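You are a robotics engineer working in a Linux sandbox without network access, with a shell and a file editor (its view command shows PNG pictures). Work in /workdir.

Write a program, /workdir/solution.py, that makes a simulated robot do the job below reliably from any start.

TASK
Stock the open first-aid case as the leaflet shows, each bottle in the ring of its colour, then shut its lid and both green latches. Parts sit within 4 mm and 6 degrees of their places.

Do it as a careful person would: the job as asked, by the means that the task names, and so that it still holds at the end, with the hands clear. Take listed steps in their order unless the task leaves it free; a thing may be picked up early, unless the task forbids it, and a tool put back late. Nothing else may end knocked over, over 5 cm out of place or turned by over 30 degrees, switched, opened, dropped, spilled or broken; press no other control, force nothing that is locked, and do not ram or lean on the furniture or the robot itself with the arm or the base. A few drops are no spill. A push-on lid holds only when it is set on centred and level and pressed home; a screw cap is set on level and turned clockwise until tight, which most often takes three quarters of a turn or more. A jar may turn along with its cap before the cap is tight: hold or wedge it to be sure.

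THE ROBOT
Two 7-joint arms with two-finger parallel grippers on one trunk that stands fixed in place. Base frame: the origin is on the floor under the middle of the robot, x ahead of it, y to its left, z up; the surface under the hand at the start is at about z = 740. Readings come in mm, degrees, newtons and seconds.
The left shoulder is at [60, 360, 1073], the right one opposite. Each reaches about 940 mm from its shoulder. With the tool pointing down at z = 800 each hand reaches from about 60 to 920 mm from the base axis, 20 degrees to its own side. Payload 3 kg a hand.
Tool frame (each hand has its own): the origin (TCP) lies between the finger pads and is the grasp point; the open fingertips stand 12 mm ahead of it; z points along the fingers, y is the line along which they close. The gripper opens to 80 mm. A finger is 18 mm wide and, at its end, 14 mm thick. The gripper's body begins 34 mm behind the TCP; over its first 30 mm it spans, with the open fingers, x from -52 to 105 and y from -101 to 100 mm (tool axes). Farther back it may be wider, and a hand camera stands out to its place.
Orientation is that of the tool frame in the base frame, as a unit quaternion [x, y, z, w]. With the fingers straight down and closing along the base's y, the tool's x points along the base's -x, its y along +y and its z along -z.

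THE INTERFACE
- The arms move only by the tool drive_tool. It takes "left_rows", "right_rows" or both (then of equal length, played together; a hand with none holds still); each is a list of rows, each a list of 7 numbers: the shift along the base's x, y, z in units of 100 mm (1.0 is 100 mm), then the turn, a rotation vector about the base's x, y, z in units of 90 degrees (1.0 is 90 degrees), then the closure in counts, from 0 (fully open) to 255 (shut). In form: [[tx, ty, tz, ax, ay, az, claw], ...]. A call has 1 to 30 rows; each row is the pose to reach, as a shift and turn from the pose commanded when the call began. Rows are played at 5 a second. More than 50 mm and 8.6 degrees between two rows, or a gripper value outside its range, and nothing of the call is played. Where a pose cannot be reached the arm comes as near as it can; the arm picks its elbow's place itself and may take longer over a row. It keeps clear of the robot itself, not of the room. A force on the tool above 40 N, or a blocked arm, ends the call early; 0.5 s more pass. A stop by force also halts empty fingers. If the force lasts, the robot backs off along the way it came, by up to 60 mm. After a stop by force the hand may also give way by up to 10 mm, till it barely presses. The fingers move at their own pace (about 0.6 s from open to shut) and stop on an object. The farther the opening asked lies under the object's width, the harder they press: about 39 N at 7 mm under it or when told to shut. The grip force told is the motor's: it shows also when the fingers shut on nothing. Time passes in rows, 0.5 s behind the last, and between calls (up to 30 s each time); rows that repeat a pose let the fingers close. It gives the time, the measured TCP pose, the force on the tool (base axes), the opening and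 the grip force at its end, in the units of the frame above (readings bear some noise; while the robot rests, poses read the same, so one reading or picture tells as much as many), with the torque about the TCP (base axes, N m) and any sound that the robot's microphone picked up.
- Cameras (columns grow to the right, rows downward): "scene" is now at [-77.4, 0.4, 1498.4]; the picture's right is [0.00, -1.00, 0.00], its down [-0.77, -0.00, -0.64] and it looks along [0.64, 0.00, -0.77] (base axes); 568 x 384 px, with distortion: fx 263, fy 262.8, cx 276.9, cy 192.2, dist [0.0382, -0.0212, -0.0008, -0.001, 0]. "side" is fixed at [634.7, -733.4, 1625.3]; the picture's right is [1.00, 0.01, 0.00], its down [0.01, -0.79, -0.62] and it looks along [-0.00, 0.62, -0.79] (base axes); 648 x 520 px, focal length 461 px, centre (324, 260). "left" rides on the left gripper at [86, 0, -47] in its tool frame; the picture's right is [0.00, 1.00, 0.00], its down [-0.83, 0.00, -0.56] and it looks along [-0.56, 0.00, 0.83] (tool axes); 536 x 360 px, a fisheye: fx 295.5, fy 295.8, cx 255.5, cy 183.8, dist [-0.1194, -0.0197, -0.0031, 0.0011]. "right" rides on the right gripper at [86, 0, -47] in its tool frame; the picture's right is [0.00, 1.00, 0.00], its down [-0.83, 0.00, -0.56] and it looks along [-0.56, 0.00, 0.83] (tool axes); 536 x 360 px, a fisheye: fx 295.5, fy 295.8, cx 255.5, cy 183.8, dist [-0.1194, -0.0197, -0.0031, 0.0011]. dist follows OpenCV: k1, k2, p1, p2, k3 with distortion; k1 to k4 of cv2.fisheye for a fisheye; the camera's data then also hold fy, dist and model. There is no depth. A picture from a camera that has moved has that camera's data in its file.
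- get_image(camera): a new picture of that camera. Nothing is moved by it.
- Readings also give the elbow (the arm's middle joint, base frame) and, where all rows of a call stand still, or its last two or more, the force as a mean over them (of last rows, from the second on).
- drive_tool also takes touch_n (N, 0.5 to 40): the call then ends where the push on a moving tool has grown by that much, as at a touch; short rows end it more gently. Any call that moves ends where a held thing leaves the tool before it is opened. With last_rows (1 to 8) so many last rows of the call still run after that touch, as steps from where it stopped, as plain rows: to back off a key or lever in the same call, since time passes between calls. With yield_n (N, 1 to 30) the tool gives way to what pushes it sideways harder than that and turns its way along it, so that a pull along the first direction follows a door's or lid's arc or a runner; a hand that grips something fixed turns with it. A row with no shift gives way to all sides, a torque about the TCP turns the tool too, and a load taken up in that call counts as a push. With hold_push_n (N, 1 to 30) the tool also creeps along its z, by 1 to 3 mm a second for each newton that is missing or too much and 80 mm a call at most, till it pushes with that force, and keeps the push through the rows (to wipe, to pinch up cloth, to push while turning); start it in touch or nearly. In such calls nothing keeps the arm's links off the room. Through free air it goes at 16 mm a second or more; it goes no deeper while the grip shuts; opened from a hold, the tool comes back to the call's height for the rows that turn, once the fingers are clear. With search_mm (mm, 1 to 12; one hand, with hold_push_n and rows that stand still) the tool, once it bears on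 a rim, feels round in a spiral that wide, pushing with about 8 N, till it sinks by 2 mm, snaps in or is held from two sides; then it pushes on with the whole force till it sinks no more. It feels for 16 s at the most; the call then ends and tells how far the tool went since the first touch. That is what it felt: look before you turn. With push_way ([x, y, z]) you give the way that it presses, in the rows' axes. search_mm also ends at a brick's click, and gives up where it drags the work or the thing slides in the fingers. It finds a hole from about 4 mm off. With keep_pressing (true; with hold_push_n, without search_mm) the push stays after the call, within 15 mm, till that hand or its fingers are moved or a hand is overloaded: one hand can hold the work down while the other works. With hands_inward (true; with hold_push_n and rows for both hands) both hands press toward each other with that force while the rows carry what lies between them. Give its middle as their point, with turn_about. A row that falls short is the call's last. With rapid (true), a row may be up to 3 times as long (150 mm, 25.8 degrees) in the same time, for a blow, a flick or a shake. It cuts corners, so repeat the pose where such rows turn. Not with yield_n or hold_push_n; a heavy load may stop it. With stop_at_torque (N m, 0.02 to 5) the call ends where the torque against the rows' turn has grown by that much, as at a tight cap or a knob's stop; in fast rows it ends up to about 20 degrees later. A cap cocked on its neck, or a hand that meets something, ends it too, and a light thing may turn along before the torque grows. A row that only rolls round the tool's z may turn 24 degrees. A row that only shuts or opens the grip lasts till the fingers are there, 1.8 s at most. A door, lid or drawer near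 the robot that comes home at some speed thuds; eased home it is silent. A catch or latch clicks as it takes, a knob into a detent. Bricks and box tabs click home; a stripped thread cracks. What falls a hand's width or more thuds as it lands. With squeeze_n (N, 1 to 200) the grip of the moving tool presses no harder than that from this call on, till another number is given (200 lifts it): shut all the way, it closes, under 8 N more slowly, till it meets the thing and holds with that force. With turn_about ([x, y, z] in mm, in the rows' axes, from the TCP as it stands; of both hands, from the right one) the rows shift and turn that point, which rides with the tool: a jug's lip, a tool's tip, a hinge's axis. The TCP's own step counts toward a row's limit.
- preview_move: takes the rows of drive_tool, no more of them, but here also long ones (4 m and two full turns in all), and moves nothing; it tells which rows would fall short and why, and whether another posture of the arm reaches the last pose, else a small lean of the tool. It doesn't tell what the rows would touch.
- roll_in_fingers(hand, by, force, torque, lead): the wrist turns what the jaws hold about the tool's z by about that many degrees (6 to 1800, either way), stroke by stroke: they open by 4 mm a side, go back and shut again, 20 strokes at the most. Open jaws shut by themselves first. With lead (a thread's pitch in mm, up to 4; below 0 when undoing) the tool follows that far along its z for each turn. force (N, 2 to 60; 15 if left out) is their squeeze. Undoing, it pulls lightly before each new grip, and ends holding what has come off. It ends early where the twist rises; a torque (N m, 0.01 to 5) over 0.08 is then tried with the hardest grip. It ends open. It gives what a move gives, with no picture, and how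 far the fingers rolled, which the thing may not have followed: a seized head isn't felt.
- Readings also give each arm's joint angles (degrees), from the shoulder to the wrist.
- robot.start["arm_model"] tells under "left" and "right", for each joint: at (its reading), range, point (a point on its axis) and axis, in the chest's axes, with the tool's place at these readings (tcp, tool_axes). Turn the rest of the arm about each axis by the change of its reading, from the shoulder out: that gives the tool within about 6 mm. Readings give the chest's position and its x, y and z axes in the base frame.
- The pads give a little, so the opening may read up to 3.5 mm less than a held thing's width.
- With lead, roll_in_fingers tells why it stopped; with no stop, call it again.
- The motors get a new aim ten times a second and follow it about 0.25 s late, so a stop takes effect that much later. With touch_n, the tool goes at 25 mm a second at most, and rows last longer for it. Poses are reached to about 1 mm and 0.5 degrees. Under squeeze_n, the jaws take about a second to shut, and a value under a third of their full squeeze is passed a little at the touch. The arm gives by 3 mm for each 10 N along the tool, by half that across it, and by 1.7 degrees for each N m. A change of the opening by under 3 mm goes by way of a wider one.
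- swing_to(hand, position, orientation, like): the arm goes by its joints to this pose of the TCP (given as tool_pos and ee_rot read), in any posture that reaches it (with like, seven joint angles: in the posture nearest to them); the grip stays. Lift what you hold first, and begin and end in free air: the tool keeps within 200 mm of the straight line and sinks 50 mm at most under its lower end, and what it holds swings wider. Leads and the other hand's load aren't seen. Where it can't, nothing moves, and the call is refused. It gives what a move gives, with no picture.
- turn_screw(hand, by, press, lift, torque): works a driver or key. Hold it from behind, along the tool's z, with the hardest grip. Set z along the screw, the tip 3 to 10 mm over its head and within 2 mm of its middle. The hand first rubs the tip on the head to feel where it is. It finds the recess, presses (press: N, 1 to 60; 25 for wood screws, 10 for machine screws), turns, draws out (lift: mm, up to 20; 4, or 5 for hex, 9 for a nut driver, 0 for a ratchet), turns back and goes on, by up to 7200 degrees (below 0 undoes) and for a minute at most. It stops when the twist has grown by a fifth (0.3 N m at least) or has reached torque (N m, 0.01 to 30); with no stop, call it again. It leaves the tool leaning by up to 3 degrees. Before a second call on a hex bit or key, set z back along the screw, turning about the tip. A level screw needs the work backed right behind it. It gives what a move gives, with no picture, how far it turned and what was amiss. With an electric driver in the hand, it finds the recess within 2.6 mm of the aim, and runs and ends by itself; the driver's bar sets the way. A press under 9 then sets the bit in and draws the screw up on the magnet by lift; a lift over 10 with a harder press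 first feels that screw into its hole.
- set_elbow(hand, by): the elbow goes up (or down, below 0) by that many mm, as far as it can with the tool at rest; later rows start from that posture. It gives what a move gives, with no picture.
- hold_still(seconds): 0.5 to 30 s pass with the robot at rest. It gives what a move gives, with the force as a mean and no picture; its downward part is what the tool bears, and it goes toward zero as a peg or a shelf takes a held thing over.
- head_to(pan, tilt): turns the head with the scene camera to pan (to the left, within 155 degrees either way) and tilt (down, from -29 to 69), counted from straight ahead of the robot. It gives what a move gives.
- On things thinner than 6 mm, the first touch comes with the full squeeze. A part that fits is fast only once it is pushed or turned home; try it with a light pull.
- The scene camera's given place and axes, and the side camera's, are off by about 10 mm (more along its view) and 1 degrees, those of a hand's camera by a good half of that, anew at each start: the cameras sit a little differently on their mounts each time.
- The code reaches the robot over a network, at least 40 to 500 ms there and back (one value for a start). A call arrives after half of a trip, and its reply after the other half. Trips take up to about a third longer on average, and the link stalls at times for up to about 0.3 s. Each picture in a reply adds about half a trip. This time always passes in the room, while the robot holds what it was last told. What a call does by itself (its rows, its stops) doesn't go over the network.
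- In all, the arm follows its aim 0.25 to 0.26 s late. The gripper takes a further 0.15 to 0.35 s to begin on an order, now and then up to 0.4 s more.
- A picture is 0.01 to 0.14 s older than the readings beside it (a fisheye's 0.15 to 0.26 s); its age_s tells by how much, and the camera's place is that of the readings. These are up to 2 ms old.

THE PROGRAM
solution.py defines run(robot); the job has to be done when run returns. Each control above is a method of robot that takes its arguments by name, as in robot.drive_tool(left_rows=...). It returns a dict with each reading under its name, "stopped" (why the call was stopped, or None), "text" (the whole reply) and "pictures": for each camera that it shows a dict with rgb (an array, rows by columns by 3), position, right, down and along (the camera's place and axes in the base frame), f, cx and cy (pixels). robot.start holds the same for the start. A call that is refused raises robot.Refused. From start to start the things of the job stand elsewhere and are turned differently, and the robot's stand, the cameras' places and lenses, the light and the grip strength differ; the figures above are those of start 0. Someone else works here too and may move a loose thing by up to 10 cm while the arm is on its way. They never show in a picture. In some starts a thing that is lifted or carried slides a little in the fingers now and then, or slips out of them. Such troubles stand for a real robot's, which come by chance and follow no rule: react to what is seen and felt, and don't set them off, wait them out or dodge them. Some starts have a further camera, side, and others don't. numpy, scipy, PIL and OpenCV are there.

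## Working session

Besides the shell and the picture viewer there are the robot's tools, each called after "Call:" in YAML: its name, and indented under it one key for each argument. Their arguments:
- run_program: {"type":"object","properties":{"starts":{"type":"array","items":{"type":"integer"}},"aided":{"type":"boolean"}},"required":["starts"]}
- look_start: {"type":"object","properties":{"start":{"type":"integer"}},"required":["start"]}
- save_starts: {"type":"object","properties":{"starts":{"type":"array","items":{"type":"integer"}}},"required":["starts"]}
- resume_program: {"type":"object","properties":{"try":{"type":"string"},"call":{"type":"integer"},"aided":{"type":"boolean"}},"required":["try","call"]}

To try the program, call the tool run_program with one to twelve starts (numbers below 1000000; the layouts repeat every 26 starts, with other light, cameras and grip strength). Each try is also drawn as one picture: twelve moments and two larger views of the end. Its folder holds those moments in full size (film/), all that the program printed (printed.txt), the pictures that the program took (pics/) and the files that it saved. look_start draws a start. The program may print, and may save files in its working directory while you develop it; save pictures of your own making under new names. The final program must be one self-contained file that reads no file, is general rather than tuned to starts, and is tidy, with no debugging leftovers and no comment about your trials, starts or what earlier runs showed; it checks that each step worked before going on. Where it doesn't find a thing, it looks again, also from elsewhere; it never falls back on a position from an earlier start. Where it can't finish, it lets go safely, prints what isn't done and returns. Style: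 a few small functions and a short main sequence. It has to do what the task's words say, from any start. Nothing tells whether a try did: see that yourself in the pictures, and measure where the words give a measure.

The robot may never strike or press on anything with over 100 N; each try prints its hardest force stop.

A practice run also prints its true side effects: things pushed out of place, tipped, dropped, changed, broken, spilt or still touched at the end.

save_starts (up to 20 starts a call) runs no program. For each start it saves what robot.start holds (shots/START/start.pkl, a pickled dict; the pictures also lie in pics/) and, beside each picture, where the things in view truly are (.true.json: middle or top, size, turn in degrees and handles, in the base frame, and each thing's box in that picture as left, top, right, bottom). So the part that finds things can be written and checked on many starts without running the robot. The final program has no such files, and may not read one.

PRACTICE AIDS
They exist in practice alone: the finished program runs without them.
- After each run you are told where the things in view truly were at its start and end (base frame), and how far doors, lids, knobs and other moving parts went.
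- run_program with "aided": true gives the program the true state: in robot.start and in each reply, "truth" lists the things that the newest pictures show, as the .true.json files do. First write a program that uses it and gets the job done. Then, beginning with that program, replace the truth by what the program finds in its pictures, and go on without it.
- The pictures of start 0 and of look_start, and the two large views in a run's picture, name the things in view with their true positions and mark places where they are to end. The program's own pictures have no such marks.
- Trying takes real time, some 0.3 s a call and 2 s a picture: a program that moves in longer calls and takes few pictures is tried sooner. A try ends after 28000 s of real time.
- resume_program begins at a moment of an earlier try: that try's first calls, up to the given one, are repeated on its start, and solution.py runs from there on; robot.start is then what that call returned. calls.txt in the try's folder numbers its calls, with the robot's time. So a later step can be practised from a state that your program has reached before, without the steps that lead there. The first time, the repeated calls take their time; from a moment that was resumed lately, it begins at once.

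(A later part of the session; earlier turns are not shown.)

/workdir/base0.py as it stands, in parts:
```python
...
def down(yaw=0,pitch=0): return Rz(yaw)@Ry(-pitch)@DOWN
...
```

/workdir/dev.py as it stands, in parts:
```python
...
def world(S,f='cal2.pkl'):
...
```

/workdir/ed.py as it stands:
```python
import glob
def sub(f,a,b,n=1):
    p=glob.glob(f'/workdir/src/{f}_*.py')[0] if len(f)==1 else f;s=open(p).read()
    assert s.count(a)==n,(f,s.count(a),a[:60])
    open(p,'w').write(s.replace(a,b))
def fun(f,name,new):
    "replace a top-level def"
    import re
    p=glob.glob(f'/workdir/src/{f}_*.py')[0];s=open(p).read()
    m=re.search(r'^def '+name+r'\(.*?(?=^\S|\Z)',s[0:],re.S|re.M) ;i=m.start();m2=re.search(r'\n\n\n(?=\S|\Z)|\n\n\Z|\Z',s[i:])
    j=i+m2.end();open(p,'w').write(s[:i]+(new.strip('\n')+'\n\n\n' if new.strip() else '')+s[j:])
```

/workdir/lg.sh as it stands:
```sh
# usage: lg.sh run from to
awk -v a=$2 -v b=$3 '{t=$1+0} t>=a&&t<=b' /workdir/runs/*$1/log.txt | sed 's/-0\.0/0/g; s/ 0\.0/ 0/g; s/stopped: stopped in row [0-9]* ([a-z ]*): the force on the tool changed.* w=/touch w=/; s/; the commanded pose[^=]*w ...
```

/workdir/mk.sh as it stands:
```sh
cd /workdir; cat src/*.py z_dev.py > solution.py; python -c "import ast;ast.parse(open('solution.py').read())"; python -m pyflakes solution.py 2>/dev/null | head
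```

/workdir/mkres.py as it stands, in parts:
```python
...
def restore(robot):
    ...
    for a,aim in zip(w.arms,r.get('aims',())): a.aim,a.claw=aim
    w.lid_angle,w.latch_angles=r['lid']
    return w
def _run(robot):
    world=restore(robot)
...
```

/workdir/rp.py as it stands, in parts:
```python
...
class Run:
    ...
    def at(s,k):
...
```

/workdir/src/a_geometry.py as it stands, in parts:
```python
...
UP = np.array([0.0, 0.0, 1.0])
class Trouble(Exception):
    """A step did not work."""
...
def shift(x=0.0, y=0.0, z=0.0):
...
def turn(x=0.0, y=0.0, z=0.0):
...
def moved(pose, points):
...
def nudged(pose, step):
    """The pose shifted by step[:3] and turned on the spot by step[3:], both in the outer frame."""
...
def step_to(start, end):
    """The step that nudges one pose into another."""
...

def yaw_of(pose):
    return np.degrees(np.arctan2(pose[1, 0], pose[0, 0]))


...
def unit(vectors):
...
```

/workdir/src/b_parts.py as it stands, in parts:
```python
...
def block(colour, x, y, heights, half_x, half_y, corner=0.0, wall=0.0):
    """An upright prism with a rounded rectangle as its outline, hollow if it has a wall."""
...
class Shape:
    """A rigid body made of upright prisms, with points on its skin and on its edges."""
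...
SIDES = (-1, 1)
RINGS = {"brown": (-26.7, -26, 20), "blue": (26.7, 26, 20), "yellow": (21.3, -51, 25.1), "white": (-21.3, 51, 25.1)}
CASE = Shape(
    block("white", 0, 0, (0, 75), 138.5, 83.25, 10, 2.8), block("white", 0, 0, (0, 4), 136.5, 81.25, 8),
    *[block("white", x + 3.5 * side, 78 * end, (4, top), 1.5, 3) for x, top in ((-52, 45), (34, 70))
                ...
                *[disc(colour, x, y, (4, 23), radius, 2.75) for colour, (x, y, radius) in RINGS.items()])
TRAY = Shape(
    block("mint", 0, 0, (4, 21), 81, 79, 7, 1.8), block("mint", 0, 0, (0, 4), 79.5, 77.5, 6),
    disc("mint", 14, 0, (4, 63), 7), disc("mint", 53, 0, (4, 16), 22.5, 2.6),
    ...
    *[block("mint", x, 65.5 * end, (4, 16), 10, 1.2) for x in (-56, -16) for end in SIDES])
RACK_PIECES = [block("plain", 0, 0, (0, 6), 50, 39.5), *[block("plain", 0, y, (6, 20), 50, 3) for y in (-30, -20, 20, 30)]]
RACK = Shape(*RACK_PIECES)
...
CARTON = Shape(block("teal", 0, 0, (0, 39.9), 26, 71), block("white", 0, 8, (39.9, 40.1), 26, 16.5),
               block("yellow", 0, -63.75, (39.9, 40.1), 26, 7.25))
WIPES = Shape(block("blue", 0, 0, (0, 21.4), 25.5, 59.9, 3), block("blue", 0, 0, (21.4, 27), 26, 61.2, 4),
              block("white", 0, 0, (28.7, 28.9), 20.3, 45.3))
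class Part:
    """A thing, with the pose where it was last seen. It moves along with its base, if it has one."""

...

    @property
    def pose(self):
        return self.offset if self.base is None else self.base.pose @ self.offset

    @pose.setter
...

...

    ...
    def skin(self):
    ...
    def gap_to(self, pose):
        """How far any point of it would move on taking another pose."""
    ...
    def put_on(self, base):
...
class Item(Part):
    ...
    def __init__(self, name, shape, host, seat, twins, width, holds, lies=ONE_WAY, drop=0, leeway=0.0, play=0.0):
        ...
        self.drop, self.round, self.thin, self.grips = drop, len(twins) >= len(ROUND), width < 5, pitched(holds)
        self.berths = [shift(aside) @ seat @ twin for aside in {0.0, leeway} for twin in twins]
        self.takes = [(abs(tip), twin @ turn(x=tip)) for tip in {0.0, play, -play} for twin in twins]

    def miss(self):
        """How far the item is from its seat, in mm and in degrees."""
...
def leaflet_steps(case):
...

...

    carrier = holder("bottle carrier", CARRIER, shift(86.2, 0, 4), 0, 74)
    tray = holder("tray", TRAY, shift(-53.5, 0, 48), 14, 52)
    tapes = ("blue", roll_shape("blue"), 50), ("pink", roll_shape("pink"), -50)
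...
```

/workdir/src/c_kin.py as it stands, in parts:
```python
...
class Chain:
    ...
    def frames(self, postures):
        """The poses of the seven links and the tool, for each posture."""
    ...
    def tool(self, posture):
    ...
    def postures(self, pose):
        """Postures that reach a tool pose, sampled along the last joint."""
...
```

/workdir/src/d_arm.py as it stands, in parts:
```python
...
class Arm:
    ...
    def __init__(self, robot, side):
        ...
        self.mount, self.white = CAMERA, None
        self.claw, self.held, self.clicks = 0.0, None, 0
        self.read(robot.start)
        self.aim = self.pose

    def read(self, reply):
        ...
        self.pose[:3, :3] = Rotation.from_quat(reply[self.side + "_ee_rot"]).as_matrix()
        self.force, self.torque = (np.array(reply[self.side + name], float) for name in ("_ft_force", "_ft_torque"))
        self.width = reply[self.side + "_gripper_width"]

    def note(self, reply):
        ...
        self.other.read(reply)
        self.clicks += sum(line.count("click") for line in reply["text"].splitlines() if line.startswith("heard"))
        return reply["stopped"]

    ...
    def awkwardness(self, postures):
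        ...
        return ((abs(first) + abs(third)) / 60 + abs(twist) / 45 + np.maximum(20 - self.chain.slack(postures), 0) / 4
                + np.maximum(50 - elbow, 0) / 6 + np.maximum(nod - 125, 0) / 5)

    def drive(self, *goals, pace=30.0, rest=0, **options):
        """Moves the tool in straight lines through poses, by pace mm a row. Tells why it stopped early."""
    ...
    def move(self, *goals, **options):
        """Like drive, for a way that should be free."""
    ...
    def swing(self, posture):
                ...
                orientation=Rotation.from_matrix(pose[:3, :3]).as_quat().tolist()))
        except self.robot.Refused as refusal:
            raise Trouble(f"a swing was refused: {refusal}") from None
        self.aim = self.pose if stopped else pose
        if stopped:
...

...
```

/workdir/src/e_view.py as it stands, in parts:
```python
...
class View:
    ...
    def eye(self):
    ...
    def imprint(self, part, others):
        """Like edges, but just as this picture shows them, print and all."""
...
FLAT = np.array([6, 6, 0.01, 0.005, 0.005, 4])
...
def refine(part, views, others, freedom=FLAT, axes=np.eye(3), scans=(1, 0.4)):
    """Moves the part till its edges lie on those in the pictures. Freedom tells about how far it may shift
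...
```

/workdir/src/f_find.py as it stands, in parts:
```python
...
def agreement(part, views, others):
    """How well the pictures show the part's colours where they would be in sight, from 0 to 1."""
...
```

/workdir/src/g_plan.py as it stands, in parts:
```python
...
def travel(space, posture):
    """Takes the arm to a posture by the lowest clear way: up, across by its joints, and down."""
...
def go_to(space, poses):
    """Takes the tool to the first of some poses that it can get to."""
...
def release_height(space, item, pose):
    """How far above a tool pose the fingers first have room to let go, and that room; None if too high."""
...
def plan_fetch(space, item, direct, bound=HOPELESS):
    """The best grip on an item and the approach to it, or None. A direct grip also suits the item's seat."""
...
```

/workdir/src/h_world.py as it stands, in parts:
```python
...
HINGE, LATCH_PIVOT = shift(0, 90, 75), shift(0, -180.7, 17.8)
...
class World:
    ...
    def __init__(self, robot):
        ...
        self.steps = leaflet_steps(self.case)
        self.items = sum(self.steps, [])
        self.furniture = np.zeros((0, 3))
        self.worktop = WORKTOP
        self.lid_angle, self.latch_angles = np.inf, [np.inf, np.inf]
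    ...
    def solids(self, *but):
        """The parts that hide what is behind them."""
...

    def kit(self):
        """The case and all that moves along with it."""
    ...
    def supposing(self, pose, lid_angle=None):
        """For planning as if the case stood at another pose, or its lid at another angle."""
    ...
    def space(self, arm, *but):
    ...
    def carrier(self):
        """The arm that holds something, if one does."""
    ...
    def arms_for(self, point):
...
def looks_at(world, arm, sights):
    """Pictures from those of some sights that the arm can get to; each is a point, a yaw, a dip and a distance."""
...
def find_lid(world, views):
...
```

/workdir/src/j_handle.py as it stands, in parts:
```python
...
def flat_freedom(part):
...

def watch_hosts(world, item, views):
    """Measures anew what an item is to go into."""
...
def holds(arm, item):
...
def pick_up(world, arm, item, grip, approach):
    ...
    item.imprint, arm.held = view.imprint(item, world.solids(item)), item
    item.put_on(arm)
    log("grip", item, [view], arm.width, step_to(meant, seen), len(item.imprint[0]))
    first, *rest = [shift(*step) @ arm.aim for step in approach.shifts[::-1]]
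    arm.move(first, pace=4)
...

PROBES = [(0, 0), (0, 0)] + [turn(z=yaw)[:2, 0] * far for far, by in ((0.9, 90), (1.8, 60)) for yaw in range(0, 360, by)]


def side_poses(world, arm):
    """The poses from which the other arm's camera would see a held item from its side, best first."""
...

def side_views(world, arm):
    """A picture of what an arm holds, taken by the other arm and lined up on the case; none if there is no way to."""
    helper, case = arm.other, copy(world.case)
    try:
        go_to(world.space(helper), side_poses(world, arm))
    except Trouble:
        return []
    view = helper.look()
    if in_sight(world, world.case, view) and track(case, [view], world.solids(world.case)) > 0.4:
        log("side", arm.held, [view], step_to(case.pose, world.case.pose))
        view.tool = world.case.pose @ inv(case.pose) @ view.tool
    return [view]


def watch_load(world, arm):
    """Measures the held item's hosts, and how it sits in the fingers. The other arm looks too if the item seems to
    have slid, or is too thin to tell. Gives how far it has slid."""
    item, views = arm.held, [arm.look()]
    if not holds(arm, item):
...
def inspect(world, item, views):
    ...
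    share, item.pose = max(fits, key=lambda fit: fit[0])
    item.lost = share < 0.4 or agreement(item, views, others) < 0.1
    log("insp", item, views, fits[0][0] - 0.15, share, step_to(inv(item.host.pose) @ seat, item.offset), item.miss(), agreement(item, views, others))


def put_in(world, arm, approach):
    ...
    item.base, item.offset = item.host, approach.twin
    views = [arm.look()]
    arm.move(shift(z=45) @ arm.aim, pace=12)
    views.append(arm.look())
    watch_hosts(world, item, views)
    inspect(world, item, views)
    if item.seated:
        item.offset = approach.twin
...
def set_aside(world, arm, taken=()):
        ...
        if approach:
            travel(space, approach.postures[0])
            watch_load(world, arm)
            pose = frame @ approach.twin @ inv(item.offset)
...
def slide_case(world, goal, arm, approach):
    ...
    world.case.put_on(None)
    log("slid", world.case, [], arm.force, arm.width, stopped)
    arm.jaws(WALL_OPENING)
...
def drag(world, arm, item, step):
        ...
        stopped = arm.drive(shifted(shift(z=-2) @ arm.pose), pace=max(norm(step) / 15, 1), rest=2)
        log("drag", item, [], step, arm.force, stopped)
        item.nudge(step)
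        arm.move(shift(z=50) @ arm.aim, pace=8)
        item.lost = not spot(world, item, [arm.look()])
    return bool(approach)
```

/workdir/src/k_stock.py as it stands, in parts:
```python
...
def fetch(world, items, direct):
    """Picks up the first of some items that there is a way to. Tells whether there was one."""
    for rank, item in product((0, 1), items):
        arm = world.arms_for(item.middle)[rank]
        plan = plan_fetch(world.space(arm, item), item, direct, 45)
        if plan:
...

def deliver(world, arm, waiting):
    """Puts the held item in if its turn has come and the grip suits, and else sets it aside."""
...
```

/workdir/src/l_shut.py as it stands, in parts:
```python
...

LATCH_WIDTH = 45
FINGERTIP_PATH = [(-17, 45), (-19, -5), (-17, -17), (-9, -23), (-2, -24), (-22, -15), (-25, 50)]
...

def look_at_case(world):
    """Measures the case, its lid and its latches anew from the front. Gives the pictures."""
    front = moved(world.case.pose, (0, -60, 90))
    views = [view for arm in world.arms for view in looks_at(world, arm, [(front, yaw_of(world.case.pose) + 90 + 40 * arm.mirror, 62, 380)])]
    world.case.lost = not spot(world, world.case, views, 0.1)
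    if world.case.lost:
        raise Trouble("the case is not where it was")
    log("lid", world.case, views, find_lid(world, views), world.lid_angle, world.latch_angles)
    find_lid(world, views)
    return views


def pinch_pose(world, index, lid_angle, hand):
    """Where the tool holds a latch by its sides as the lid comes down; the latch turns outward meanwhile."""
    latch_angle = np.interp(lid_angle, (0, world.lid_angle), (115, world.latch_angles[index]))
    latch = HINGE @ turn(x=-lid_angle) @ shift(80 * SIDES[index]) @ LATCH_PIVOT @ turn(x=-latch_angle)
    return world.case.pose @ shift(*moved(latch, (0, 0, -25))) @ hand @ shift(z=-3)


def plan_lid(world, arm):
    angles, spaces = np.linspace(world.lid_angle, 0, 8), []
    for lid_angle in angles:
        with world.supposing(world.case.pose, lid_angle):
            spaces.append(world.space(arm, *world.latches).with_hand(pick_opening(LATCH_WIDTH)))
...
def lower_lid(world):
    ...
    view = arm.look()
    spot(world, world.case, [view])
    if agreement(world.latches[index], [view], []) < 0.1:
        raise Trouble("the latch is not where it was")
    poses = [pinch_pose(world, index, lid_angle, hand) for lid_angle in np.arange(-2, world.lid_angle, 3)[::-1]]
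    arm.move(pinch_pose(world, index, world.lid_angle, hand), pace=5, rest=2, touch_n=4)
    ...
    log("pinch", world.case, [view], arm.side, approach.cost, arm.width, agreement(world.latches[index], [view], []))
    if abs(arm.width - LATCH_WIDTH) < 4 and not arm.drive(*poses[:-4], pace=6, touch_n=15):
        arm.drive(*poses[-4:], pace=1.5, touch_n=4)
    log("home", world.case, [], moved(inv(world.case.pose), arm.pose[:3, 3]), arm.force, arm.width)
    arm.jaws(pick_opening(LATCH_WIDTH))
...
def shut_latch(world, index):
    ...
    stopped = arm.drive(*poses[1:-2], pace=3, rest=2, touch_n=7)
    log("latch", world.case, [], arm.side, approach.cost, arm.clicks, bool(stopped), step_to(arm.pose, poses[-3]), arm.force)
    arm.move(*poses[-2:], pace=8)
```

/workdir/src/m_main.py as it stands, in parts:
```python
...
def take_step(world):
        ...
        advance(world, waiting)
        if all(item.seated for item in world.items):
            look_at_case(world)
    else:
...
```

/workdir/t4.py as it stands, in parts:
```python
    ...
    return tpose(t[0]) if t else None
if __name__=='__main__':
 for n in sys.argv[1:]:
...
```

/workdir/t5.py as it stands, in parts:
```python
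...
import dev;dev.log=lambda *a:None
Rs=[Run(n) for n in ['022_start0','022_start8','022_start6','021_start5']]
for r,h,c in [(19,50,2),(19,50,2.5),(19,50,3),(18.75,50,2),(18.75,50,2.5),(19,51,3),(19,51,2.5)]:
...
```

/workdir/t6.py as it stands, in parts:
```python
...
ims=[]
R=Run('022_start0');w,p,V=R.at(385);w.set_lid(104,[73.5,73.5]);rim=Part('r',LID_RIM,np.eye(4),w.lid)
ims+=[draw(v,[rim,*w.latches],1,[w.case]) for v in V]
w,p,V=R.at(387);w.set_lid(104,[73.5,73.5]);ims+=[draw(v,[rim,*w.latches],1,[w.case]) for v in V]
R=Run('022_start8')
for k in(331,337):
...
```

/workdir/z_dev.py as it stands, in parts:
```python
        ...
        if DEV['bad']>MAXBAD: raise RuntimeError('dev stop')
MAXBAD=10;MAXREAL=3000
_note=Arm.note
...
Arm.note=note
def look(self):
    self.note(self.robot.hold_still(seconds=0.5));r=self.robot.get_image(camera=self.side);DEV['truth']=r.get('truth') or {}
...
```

```bash
cd /workdir && cp -r src src_bak3 && python - <<'E'
from ed import *
# shapes: case with tray
sub('b','CASE = Shape(\n    block("white", 0, 0, (0, 75)','CASE_PIECES = (\n    block("white", 0, 0, (0, 75)')
sub('b','TRAY = Shape(\n','TRAY_PIECES = (\n')
sub('b','RACK_PIECES = [block','''TRAY_X, TRAY_Z = -53.5, 48
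CASE, TRAY = Shape(*CASE_PIECES), Shape(*TRAY_PIECES)
CASE_WITH_TRAY = Shape(*CASE_PIECES, *[block(colour, x + TRAY_X, y, (low + TRAY_Z, high + TRAY_Z), *rest)
                                       for colour, (x, y, low, high, *rest) in TRAY_PIECES])
RACK_PIECES = [block''')
sub('b','shift(-53.5, 0, 48), 14, 52)','shift(TRAY_X, 0, TRAY_Z), 14, 52)')
sub('b','''    @property
    def seated(self):
        return not self.lost and self.base is self.host and (self.miss() < (3.0, 4.5)).all()
''','''    def check_seat(self):
        self.seated = not self.lost and self.base is self.host and (self.miss() < (3.0, 4.5)).all()
''')
sub('b','''        self.berths = [shift(aside)''','''        self.seated = False
        self.berths = [shift(aside)''')
sub('h','''        self.items = sum(self.steps, [])
''','''        self.items = sum(self.steps, [])
        self.tray = self.items[-1].host
''')
fun('e','track','''
def track(part, views, others, freedom=FLAT, axes=np.eye(3), tries=((0.04, 1, ()), (0, 1, (1, 0.4)))):
    """Like refine, for a part that most likely is still where it was. Takes the best of some tries,
    each with a head start, a share of the freedom, and its scans."""
    first, fits = part.pose, []
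    for bonus, leash, scans in tries:
        part.pose = first
        fits.append((refine(part, views, others, freedom * leash, axes, scans), bonus, part.pose))
    share, _, part.pose = max(fits, key=lambda fit: fit[0] + fit[1])
    return share
''')
E
cat > t8.py <<'E'
from t4 import *
import dev;dev.log=lambda *a:None
def replay(n,first,close,free):
  R=Run(n);C=None;E=[];prev=''
  for k,r in enumerate(R.rec):
    if r['tag'] in('grip','TROUBLE'): prev='far'
    if r['tag']=='slid': C=None
    if r['tag']=='lid': break
    T=tcase(r)
    if T is None or r['tag']!='spot' or r['idx']!=0: continue
    w,p,V=R.at(k)
    if C is None: C=p.pose
    p.pose=C;held=w.carrier();tr=w.tray.base is p
    for it in w.items:
        if it.base is it.host and it.shape not in(CARTON,WIPES): it.offset=min((it.seat@t for t in it.twins),key=lambda s:norm(step_to(s,it.offset)))
    whole=Part('case',CASE_WITH_TRAY if tr else CASE,C);oth=w.solids(p,*[w.tray]*tr)
    s=track(whole,V,oth,tries=free if not held else first if prev=='far' else close);C=whole.pose;kind=0 if not held else 1 if prev=='far' else 2;prev=''
    X=inv(T)@C;E.append((kind,norm(X[:2,3]),abs(yaw_of(X)),s,k))
  return np.array(E)
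if __name__=='__main__':
  l=float(sys.argv[1])
  for n in ['022_start0','022_start6','022_start8','022_start14']:
    E=replay(n,((0.12,l,()),(0,1,(1,.4))),((0,l,()),),((0.04,1,()),(0,1,(1,.4))))
    print(l,n,*[f"| n{(E[:,0]==j).sum()} {E[E[:,0]==j,1].mean():.2f} {E[E[:,0]==j,2].mean():.2f} smin {E[E[:,0]==j,3].min():.2f}" for j in range(3)],' '.join(f"{e[4]:.0f}:{e[0]:.0f}:{e[1]:.1f}" for e in E if e[1]>1.6)[:150],flush=True)
E
(timeout 500 python t8.py 0.03 > o1.txt & timeout 500 python t8.py 0.012 > o2.txt; wait; cat o1.txt o2.txt)
```

```text
0.03 022_start0 | n20 0.93 0.34 smin 0.56 | n20 0.87 0.33 smin 0.49 | n50 0.94 0.40 smin 0.46 239:2:1.6 243:0:1.8 256:2:1.7 260:0:1.7 287:2:1.8 290:2:1.9
0.03 022_start6 | n67 0.73 0.30 smin 0.40 | n20 1.10 0.35 smin 0.46 | n33 0.83 0.30 smin 0.26 173:1:4.2 211:0:2.2 218:1:1.8 221:2:2.0
0.03 022_start8 | n19 1.01 0.31 smin 0.57 | n20 1.49 0.34 smin 0.54 | n38 1.07 0.32 smin 0.50 164:1:8.3 173:1:2.7 175:2:3.1 178:0:1.8 184:1:1.9 187:2:1.9 190:2:1.8 194:0:2.0 201:1:2.1 204:2:2.1 207:2:2.2 211:0:2.7 220:1:2.2 223:2:1.9 226:2:1.8 
0.03 022_start14 | n10 0.81 0.19 smin 0.49 | n14 1.43 0.41 smin 0.47 | n33 2.25 0.58 smin 0.28 62:0:2.6 166:1:2.6 168:2:2.6 171:2:2.3 176:2:3.6 181:2:3.6 184:2:5.2 187:2:5.6 192:2:5.6 197:2:5.4 200:2:5.2 206:1:6.0 256:1:4.6 269:2:4.2 280:2:5.2 2
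0.012 022_start0 | n20 0.92 0.35 smin 0.55 | n20 0.87 0.33 smin 0.49 | n50 0.95 0.40 smin 0.38 207:2:1.7 260:0:1.7
0.012 022_start6 | n67 0.70 0.30 smin 0.36 | n20 1.04 0.37 smin 0.43 | n33 0.76 0.30 smin 0.26 173:1:6.5
0.012 022_start8 | n19 1.08 0.30 smin 0.57 | n20 1.45 0.34 smin 0.57 | n38 1.06 0.31 smin 0.48 164:1:7.8 173:1:2.7 175:2:2.7 178:0:1.7 184:1:1.8 187:2:1.8 190:2:1.8 194:0:2.0 201:1:2.0 204:2:2.0 207:2:2.0 211:0:3.8 220:1:1.9 223:2:1.9 226:2:1.8 
0.012 022_start14 | n10 0.63 0.19 smin 0.49 | n14 2.03 0.49 smin 0.51 | n33 2.83 0.68 smin 0.22 166:1:4.5 168:2:4.5 171:2:4.3 176:2:5.0 181:2:5.0 184:2:6.3 187:2:7.0 192:2:7.0 197:2:7.0 200:2:6.9 206:1:7.5 218:1:2.7 230:1:2.7 239:2:2.6 256:1:5.0 
```

```bash
cd /workdir && python - <<'E'
from ed import *
sub('d','''        self.force, self.torque = (np.array(reply[self.side + name], float) for name in ("_ft_force", "_ft_torque"))
''','')
sub('d','''        self.clicks += sum(line.count("click") for line in reply["text"].splitlines() if line.startswith("heard"))
''','')
sub('d','self.claw, self.held, self.clicks = 0.0, None, 0','self.claw, self.held = 0.0, None')
sub('d','''                self.aim = self.pose
                return stopped or "the arm fell short"''','''                self.aim = nearest_on([self.aim] + batch, self.pose) if "row's line" in str(stopped) else self.pose
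                return stopped or "the arm fell short"''')
sub('a','def yaw_of(pose):','''def nearest_on(path, pose):
    """The pose on the straight lines through a path's poses that is nearest to another."""
    feet = []
    for start, end in zip(path, path[1:]):
        step = step_to(start, end)
        feet.append(nudged(start, step * np.clip(step_to(start, pose) @ step / (step @ step + 1e-9), 0, 1)))
    return min(feet, key=lambda foot: norm(step_to(foot, pose)))


def yaw_of(pose):''')
sub('d','''        except self.robot.Refused as refusal:
            raise Trouble(f"a swing was refused: {refusal}") from None
''','''        except self.robot.Refused:
            self.move(*self.chain.frames(np.linspace(self.posture, posture, 12)[1:])[:, -1], pace=15)
            return
''')
sub('d','''+ np.maximum(nod - 125, 0) / 5)''','''+ np.maximum(nod - 125, 0) / 5 + np.maximum(abs(twist) - 100, 0) / 6)''')
sub('d','''    def look(self):''','''    def weigh(self):
        """The force and the torque on the resting tool."""
        replies = [self.robot.hold_still(seconds=0.5) for _ in range(3)]
        self.note(replies[-1])
        return np.mean([(reply[self.side + "_mean force"], reply[self.side + "_ft_torque"]) for reply in replies], axis=0)

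    def look(self):''')
fun('e','track','''
ANEW, LIKELY_STILL, STILL = [(0.04, 1, ()), (0, 1, (1, 0.4))], [(0.12, 0.03, ()), (0, 1, (1, 0.4))], [(0, 0.02, ())]


def track(part, views, others, freedom=FLAT, axes=np.eye(3), tries=ANEW):
    """Like refine, for a part that may well be where it was. Takes the best of some tries,
    each with a head start, a share of the freedom, and its scans."""
    first, fits = part.pose, []
    for bonus, leash, scans in tries:
        part.pose = first
        fits.append((refine(part, views, others, freedom * leash, axes, scans), bonus, part.pose))
    share, _, part.pose = max(fits, key=lambda fit: fit[0] + fit[1])
    return share
''')
fun('j','spot','''
def spot(world, part, views, tries=ANEW, enough=0.2):
    """Measures anew a part that rests on something. Tells whether it is still about where it was."""
    guess, others = world.stand_in(part)
    score = track(guess, views, others, flat_freedom(part), tries=tries) * agreement(guess, views, others) ** 0.5
    if score >= enough:
        part.pose, guess.pose = guess.pose, part.pose
    log("spot", part, views, score, step_to(guess.pose, part.pose))
    return score >= enough
''')
sub('h','''    def kit(self):''','''    def stand_in(self, part):
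        """A copy of a part to fit to pictures, and the parts that may hide it. The rims of the case and of the
        tray in it are so close and alike that both count as one."""
        guess, whole = copy(part), part is self.case is self.tray.base and self.tray.miss()[0] < 4
        guess.shape = CASE_WITH_TRAY if whole else part.shape
        return guess, self.solids(part, *[self.tray][:int(whole)])

    def kit(self):''')
fun('j','watch_hosts','''
def watch_hosts(world, item, views, tries=ANEW):
    """Measures anew what an item is to go into."""
    for host in dict.fromkeys([world.case, item.host]):
        if any(in_sight(world, host, view) for view in views):
            if not spot(world, host, views, tries if host is world.case else STILL) and tries is not STILL:
                world.case.lost = True
                raise Trouble(f"the {host.name} is not where it was")
''')
sub('j','''PROBES = [(0, 0), (0, 0)] + [turn(z=yaw)[:2, 0] * far for far, by in ((0.9, 90), (1.8, 60)) for yaw in range(0, 360, by)]


''','')
fun('j','side_views','''
def side_views(world, arm):
    """A picture of what an arm holds, taken by the other arm and lined up on the case; none if there is no way to."""
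    helper, known = arm.other, world.case.pose
    try:
        go_to(world.space(helper), side_poses(world, arm))
    except Trouble:
        return []
    view = helper.look()
    if in_sight(world, world.case, view):
        world.case.lost = not spot(world, world.case, [view], enough=0.12)
        log("side", arm.held, [view], step_to(known, world.case.pose))
        if world.case.lost:
            raise Trouble("the case is not where it was")
        if world.case.gap_to(known) < 4:
            view.tool, world.case.pose = known @ inv(world.case.pose) @ view.tool, known
    return [view]
''')
fun('j','watch_load','''
def watch_load(world, arm, tries=STILL):
    """Measures the held item's hosts, and how it sits in the fingers. The other arm looks too if the item
    seems to have slid, is too thin to tell, or hides the case."""
    item, views, hides = arm.held, [arm.look()], arm.held is world.tray
    if not holds(arm, item):
        raise Trouble(f"the {item.name} has slipped out")
    if not hides:
        watch_hosts(world, item, views, tries)
    if item.thin:
        views = []
    else:
        share, pose = fit_load(world, arm, views)
        if share > 0.5 and item.gap_to(pose) < 1.5:
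            if hides and tries is not STILL:
                side_views(world, arm)
            return
    sides = side_views(world, arm)
    share, pose = fit_load(world, arm, views + sides, SLIDES) if views + sides else (0, item.pose)
    if share > 0.3:
        item.pose, item.imprint = pose, None
        item.imprint = views and views[0].imprint(item, world.solids(item))
''')
fun('j','insert','''
def way_off(arm, tare):
    """Presses the held item a little on what it has met, and gives a small level step away from that."""
    arm.drive(shift(z=-0.8) @ arm.aim, rest=1)
    force, torque = arm.weigh() - tare
    foot = UP * (arm.held.skin[:, 2].min() - arm.pose[2, 3]) / 1000
    away = force - np.cross(UP, torque - np.cross(foot, force)) / 0.08
    log("met", arm.held, [], (inv(arm.held.host.pose) @ arm.held.pose)[:3, 3], *[row @ arm.held.host.pose[:3, :3] for row in (force, torque * 10, away)])
    return np.r_[unit(away[:2]) * 0.7, 0, 0, 0, np.clip(torque[2] * 4, -0.2, 0.2)] * (norm(force) > 0.5)


def feel_down(arm, goal, entry):
    """Lowers the tool toward a goal, slowly round the height of entry. Where the held item meets
    something it is eased off that. Gives how far aside the goal was moved for it."""
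    tare, aside = arm.weigh(), np.zeros(6)
    for _ in range(5):
        end, height = nudged(goal, aside), (arm.aim - goal)[2, 3]
        if not arm.drive(shift(z=np.clip(entry - 9, 0, max(height - 5, 0))) @ end, pace=0.6, touch_n=1.6):
            arm.drive(end, pace=2, rest=1, touch_n=3)
        height = (arm.pose - goal)[2, 3]
        if height < 3.5 or not holds(arm, arm.held):
            break
        aside += way_off(arm, tare)
        arm.move(shift(z=height + 2) @ end, shift(z=height + 2) @ nudged(goal, aside), pace=1, rest=2)
    return aside


def insert(world, arm, berth):
    """Lowers the held item into its host, till the pictures show it where it can be let go."""
    item, planned, aside = arm.held, arm.held.offset, np.zeros(6)

    def over(height):
        return shift(z=height) @ nudged(item.host.pose @ berth @ inv(item.offset), aside)

    watch_load(world, arm, LIKELY_STILL)
    entry = entry_height(world.space(arm), item, item.host.pose @ berth)
    for _ in range(4):
        release = release_height(world.space(arm), item, item.host.pose @ berth @ inv(item.offset))
        if not release or norm(step_to(planned, item.offset)[3:]) > 5:
            raise Trouble(f"the grip on the {item.name} no longer suits")
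        top, end = max(entry, release[0]), release[0] or -1
        arm.move(over(top + 4), pace=5, rest=2, touch_n=3)
        watch_load(world, arm)
        arm.move(over(top + 3), pace=1, rest=2, touch_n=3)
        aside += feel_down(arm, over(end), entry - end)
        watch_load(world, arm)
        log("down", item, [], entry, end, aside, (arm.pose - over(end))[2, 3], item.gap_to(over(end) @ item.offset))
        if (item.skin - moved(over(release[0]) @ item.offset, item.shape.skin))[:, 2].max() < 5:
            return
        arm.move(shift(z=4) @ arm.aim, pace=2)
    raise Trouble(f"the {item.name} does not go in")
''')
sub('j','''    item.put_on(arm)
    log("grip"''','''    item.put_on(arm)
    item.seated = False
    log("grip"''')
sub('j','''    item.lost = share < 0.4 or agreement(item, views, others) < 0.1
''','''    item.lost = share < 0.4 or agreement(item, views, others) < 0.1
    item.check_seat()
''')
sub('j','''        item.lost = not spot(world, item, [arm.look()])
''','''        views = [arm.look()]
        if item.base:
            watch_hosts(world, item, views)
        item.lost = not spot(world, item, views)
        item.check_seat()
''')
sub('j','log("slid", world.case, [], arm.force, arm.width, stopped)','log("slid", world.case, [], arm.width, stopped)')
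sub('j','log("drag", item, [], step, arm.force, stopped)','log("drag", item, [], step, stopped)')
sub('j','''            travel(space, approach.postures[0])
            watch_load(world, arm)''','''            travel(space, approach.postures[0])
            watch_load(world, arm)''')
sub('k','''    for rank, item in product((0, 1), items):
        arm = world.arms_for(item.middle)[rank]
        plan = plan_fetch(world.space(arm, item), item, direct, 45)''','''    for bound, rank, item in product((18, 45), (0, 1), items):
        arm = world.arms_for(item.middle)[rank]
        plan = plan_fetch(world.space(arm, item), item, direct, bound)''')
fun('l','look_at_case','''
def look_at_case(world):
    """Measures the case, its lid and its latches anew from the front."""
    middle = np.mean([part.middle for part in (world.case, *world.latches)], axis=0)
    views = [view for arm in world.arms for view in looks_at(world, arm, [
        (middle, yaw_of(world.case.pose) + 90 + 40 * arm.mirror, 58, 380)])]
    world.case.lost = not spot(world, world.case, views, enough=0.1)
    if world.case.lost:
        raise Trouble("the case is not where it was")
    log("lid", world.case, views, find_lid(world, views), world.lid_angle, np.array(world.latch_angles))
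    find_lid(world, views)
''')
fun('l','pinch_pose','''
def pinch_pose(world, index, lid_angle, hand):
    """Where the tool holds a latch by its sides as the lid comes down. The latch turns outward meanwhile;
    below a lid angle of zero it folds back."""
    latch_angle = np.interp(lid_angle, (FOLDED, 0, world.lid_angle * 0.75, world.lid_angle), (65, 100, 100, world.latch_angles[index]))
    latch = HINGE @ turn(x=-max(lid_angle, 0)) @ shift(80 * SIDES[index]) @ LATCH_PIVOT @ turn(x=-latch_angle)
    return world.case.pose @ shift(*moved(latch, (0, 0, -25))) @ hand @ shift(z=-3)
''')
sub('l','LATCH_WIDTH = 45','LATCH_WIDTH, FOLDED = 45, -6')
sub('l','np.linspace(world.lid_angle, 0, 8), []','np.linspace(world.lid_angle, FOLDED, 8), []')
sub('l','world.supposing(world.case.pose, lid_angle)','world.supposing(world.case.pose, max(lid_angle, 0))')
sub('l','np.arange(-2, world.lid_angle, 3)','np.arange(FOLDED, world.lid_angle, 3)')
sub('l','''not arm.drive(*poses[:-4], pace=6, touch_n=15):
        arm.drive(*poses[-4:], pace=1.5, touch_n=4)''','''not arm.drive(*poses[:-5], pace=6, touch_n=15):
        arm.drive(*poses[-5:], pace=1.5, touch_n=10)''')
sub('l','arm.pose[:3, 3]), arm.force, arm.width)','arm.pose[:3, 3]), arm.width)')
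sub('l','arm.clicks, bool(stopped), step_to(arm.pose, poses[-3]), arm.force)','bool(stopped), step_to(arm.pose, poses[-3]))')
sub('l','''    spot(world, world.case, [view])
''','''    spot(world, world.case, [view], LIKELY_STILL)
''')
sub('k','def deliver(world, arm, waiting):','''def review(world):
    """Looks into the case from above with both hands, and measures it and the items in sight anew."""
    views = [view for arm in world.arms for view in looks_at(world, arm, [
        (world.case.middle, yaw_of(world.case.pose) + 90 + 35 * arm.mirror, 78, 350)])]
    world.case.lost = not spot(world, world.case, views)
    if world.case.lost:
        raise Trouble("the case is not where it was")
    for item in world.items:
        if item.seated and any(in_sight(world, item, view) for view in views):
            guess, others = world.stand_in(item)
            log("review", item, views, track(guess, views, others, flat_freedom(item)), agreement(guess, views, others), guess.miss())


def deliver(world, arm, waiting):''')
sub('m','''        if all(item.seated for item in world.items):
            look_at_case(world)''','''        upcoming = next((item for item in world.items if not item.seated), None)
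        if upcoming not in waiting and upcoming in (world.tray, None):
            review(world)
        if upcoming is None:
            look_at_case(world)''')
sub('/workdir/rp.py',"        w.lid_angle,w.latch_angles=r['lid']\n","        w.lid_angle,w.latch_angles=r['lid']\n        for it in w.items: it.check_seat()\n")
sub('/workdir/mkres.py',"    w.lid_angle,w.latch_angles=r['lid']\n","    w.lid_angle,w.latch_angles=r['lid']\n    for it in w.items: it.check_seat()\n")
sub('/workdir/z_dev.py',"MAXBAD=10;MAXREAL=3000","MAXBAD=10;MAXREAL=2400")
E
sh mk.sh; grep -n "entry_height" -A6 src/j_handle.py | head -8; grep -a " down " runs/022_start8/log.txt | awk '{print $4,$5,$(NF-4),$(NF-3)}' | tr '\n' ';'; grep -an "plan tray\|insp spirit" runs/022_start14/log.txt | head -3;  python mkres.py 022_start14 141
```

```text
101:def entry_height(space, item, goal):
102-    """How far above a pose an item that is lowered first comes close to anything."""
103-    near = space.points[space.tree.query_ball_point(moved(goal, item.shape.middle), norm(item.shape.size) / 2 + 70)]
104-    return next((height for height in range(90, 0, -2)
105-                 if item.shape.distance(moved(inv(shift(z=height) @ goal), near)).min() < 2.5), 0)
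106-
107-
--
low divider 72 0;tall divider 72 0;syrup carton 2 20;wipes pack 2 34;bottle carrier 72 0;iodine bottle 18 0;saline bottle 18 0;lotion bottle 18 0;spirit bottle 18 0;tray 0 24 0;tray 1 24 0;tray 0 24 0;gauze bandage 8 8;gauze bandage 4 18;blue roll 44 12;pink roll 44 8;blue roll 18 0;pink roll 18 0;beige roll 14 0;beige roll 14 0;beige roll 14 0;149:742s #144 insp spirit bottle 0.42 0.57 [0.1 -0.7 -0.0 -0.0 -0.0 0.0] [0.8 0.0] 0.84 err[1.6 -0.8 0.2]
150:742s #145 plan tray left True 12.40 [14.0 0.0 52.0]
170:919s #162 plan tray left True 9.43 [14.0 0.0 52.0]
['414 732.6 s hold_still', '415 732.9 s get_image']
```

```bash
cd /workdir && python - <<'E'
from ed import *
sub('j','near)).min() < 2.5), 0)','near)).min() < 3.2), 0)')
E
cat > x2.py <<'E'
def _run(robot):
    world=restore(robot);review(world)
    while not world.tray.seated:
        try: take_step(world)
        except Trouble as t: log("TROUBLE", world.case, [], str(t));regroup(world)
E
python mkres.py 022_start14 144 x2.py
```

```text
['421 741.6 s hold_still', '422 741.8 s get_image']
```

Call:
resume_program:
  try: "022_start14"
  call: 422
  aided: true

```text
start 14: the program ran to its end; ended at 957 s after 124 calls; force stops 0; side effects: none; picture: runs/024_start14/film.png
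truly, at the start (base frame, mm): first-aid case middle [672.0, -56.0, 780.0], turned 69.0 degrees; low divider middle [687.0, 222.0, 767.0], turned -87.0 degrees; tall divider middle [737.0, 225.0, 780.0], turned -87.0 degrees; chest syrup carton middle [520.0, 409.0, 760.0], turned 155.0 degrees; blue wipes pack middle [735.0, 389.0, 754.0], turned -18.0 degrees; spirit bottle middle [530.0, -419.0, 798.0], turned -42.0 degrees; lotion bottle middle [765.0, -470.0, 789.0], turned -36.0 degrees; saline bottle middle [527.0, -506.0, 788.0], turned 85.0 degrees; iodine bottle middle [366.0, -536.0, 784.0], turned 11.0 degrees; bottle carrier middle [807.0, -331.0, 784.0], turned -177.0 degrees; sleeved gauze bandage middle [467.0, -326.0, 754.0], turned 178.0 degrees; sleeved gauze bandage middle [536.0, -309.0, 754.0], turned 178.0 degrees; pink strapping roll middle [405.0, -144.0, 752.0], turned -156.0 degrees; pink strapping roll middle [691.0, -274.0, 752.0], turned -110.0 degrees; blue strapping roll middle [620.0, -348.0, 752.0], turned 24.0 degrees; blue strapping roll middle [298.0, -396.0, 752.0], turned -170.0 degrees
truly, at the end (base frame, mm): first-aid case middle [675.0, -53.0, 780.0], turned 69.0 degrees; low divider middle [659.0, -103.0, 765.0], turned 159.0 degrees; tall divider middle [689.0, -22.0, 778.0], turned 159.0 degrees; chest syrup carton middle [644.0, -144.0, 764.0], turned -110.0 degrees; blue wipes pack middle [677.0, -62.0, 758.0], turned 66.0 degrees; spirit bottle middle [653.0, 24.0, 806.0], turned 102.0 degrees; lotion bottle middle [764.0, 26.0, 797.0], turned -87.0 degrees; saline bottle middle [693.0, 59.0, 796.0], turned 94.0 degrees; iodine bottle middle [723.0, -9.0, 792.0], turned -40.0 degrees; bottle carrier middle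 [708.0, 25.0, 788.0], turned 69.0 degrees; sleeved gauze bandage middle [467.0, -326.0, 754.0], turned 178.0 degrees; sleeved gauze bandage middle [536.0, -309.0, 754.0], turned 178.0 degrees; pink strapping roll middle [405.0, -144.0, 752.0], turned -156.0 degrees; pink strapping roll middle [691.0, -274.0, 752.0], turned -110.0 degrees; blue strapping roll middle [620.0, -348.0, 752.0], turned 24.0 degrees; blue strapping roll middle [298.0, -396.0, 752.0], turned -170.0 degrees
END 956 real 143 cpu 26 open: ['gauze bandage', 'gauze bandage', 'blue roll']
```

```bash
cd /workdir; sh lg.sh 024_start14 0 9999
```

```text
771s #0 spot case 0.54 [0.8 -0.2 0 0 0 -0.1] err[1.4 -0.3 0.2]
771s #1 review low divider 0.77 0.28 [0.4 0.2]
771s #2 review tall divider 0.58 0.67 [1.8 0.2]
771s #3 review syrup carton 0.72 0.68 [1.9 1.5]
771s #4 review wipes pack 0.73 0.86 [2.5 2.4]
771s #5 review bottle carrier 0.60 0.51 [1.4 0.3]
771s #6 review iodine bottle 0.85 0.57 [0.6 0]
771s #7 review saline bottle 0.68 0.90 [1.2 0]
771s #8 review lotion bottle 0.65 0.88 [0.4 0]
771s #9 review spirit bottle 0.56 0.80 [1.3 0]
771s #10 plan tray left True 12.40 [14.0 0 52.0]
798s #11 spot tray 0.51 [-0.6 0.3 0 0 0 0.4]
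803s #12 spot tray 0.46 [0.2 -0.1 0 0 0 -0.1]
810s #13 grip tray 13.50 [-0.1 0 0.1 0.1 0 -0.1] 1251
828s #14 load tray 0.60 0.60 [0.1 -0.1 0 0 0 -0.3]
836s #15 spot case 0.46 [-1.8 2.0 0 0 0 0.1] err[-0.4 1.7 0.2]
836s #16 side tray [-1.8 2.0 0 0 0 0.1]
842s #17 load tray 0.58 0.58 [0.1 -0.2 0.1 -0.1 -0.2 -0.5]
850s touch w=13.5 at [665.7, -91.1, 867.6]
854s #18 met tray [-53.1 -1.5 74.6] [0.2 0.2 2.6] [-1.5 0.1 0] [0.4 2.1 2.6]
858s touch w=13.5 at [663.3, -91.5, 868.0]
862s #19 met tray [-54.2 1.0 75.7] [0.3 0 0.5] [0.6 0.5 0.3] [1.0 -0.8 0.5]
866s touch w=13.5 at [663.9, -91.0, 868.3]
871s #20 met tray [-53.2 -0.3 75.5] [0.3 -0.2 1.0] [0.4 0.6 0] [1.3 -0.9 1.0]
874s touch w=13.5 at [665.6, -90.5, 867.7]
879s #21 met tray [-52.4 -1.2 74.8] [0.2 0.2 2.4] [-1.6 -0.3 0.2] [0 2.4 2.4]
883s touch w=13.5 at [664.9, -90.1, 867.5]
888s #22 met tray [-52.2 -0.2 75.1] [0.1 0 0.7] [-0.5 -0.1 0.2] [0.1 0.5 0.7]
891s #23 load tray 0.56 0.56 [0.4 -0.4 -0.1 0 0.2 -1.0]
898s #24 spot case 0.42 [-1.7 1.5 0 0 0 0.3] err[-0.3 1.2 0.2]
898s #25 side tray [-1.7 1.5 0 0 0 0.3]
898s #26 load tray 0.47 0.47 [0.5 -0.6 -0.1 0.2 0.2 -1.0]
898s #27 down tray 28 -1 [-0.7 1.7 0 0 0 0.3] 29.57 30.12
907s #28 load tray 0.81 0.81 [-0.1 0.2 0 -0.3 -0.1 0]
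915s touch w=13.5 at [663.1, -89.2, 868.2]
920s #29 met tray [-52.2 1.2 75.0] [-0.3 0.2 -0.1] [0.1 0.1 -0.1] [-0.4 0.3 -0.1]
924s touch w=13.5 at [663.3, -89.0, 867.4]
928s #30 met tray [-52.1 1.8 75.1] [-0.2 0.2 0.6] [0.4 -0.5 0] [-0.9 -0.3 0.6]
937s touch w=13.5 at [663.4, -89.5, 844.0]
942s #31 met tray [-52.6 1.6 50.2] [-0.4 -0.3 0] [0.1 0.3 -0.2] [-0.2 -0.7 0]
946s touch w=13.5 at [663.7, -90.8, 840.3]
948s #32 load tray 0.76 0.76 [-0.2 0.2 0.1 -0.3 -0.2 -0.2]
948s #33 down tray 28 -1 [-0.8 1.0 0 0 0 0.3] 0.87 1.45
956s #34 spot case 0.50 [-1.1 0.3 0 0 0 0.4] err[0.3 -0.1 0.2]
956s #35 insp tray 0.50 0.65 [0 0 0 0 0 0.1] [0.0 0.1] 0.90
```

```bash
cd /workdir && python - <<'E'
from ed import *
sub('j','''            if hides and tries is not STILL:
''','''            item.pose = pose if len(item.imprint[0]) > 600 else item.pose
            if hides and tries is not STILL:
''')
sub('j','nudged(goal, aside), pace=1, rest=2)','nudged(goal, aside), pace=1, rest=4)')
sub('j','arm.move(over(top + 3), pace=1, rest=2, touch_n=3)','arm.move(over(top + 3), pace=1, rest=3, touch_n=3)')
E
sh mk.sh
```

```text
(no output)
```

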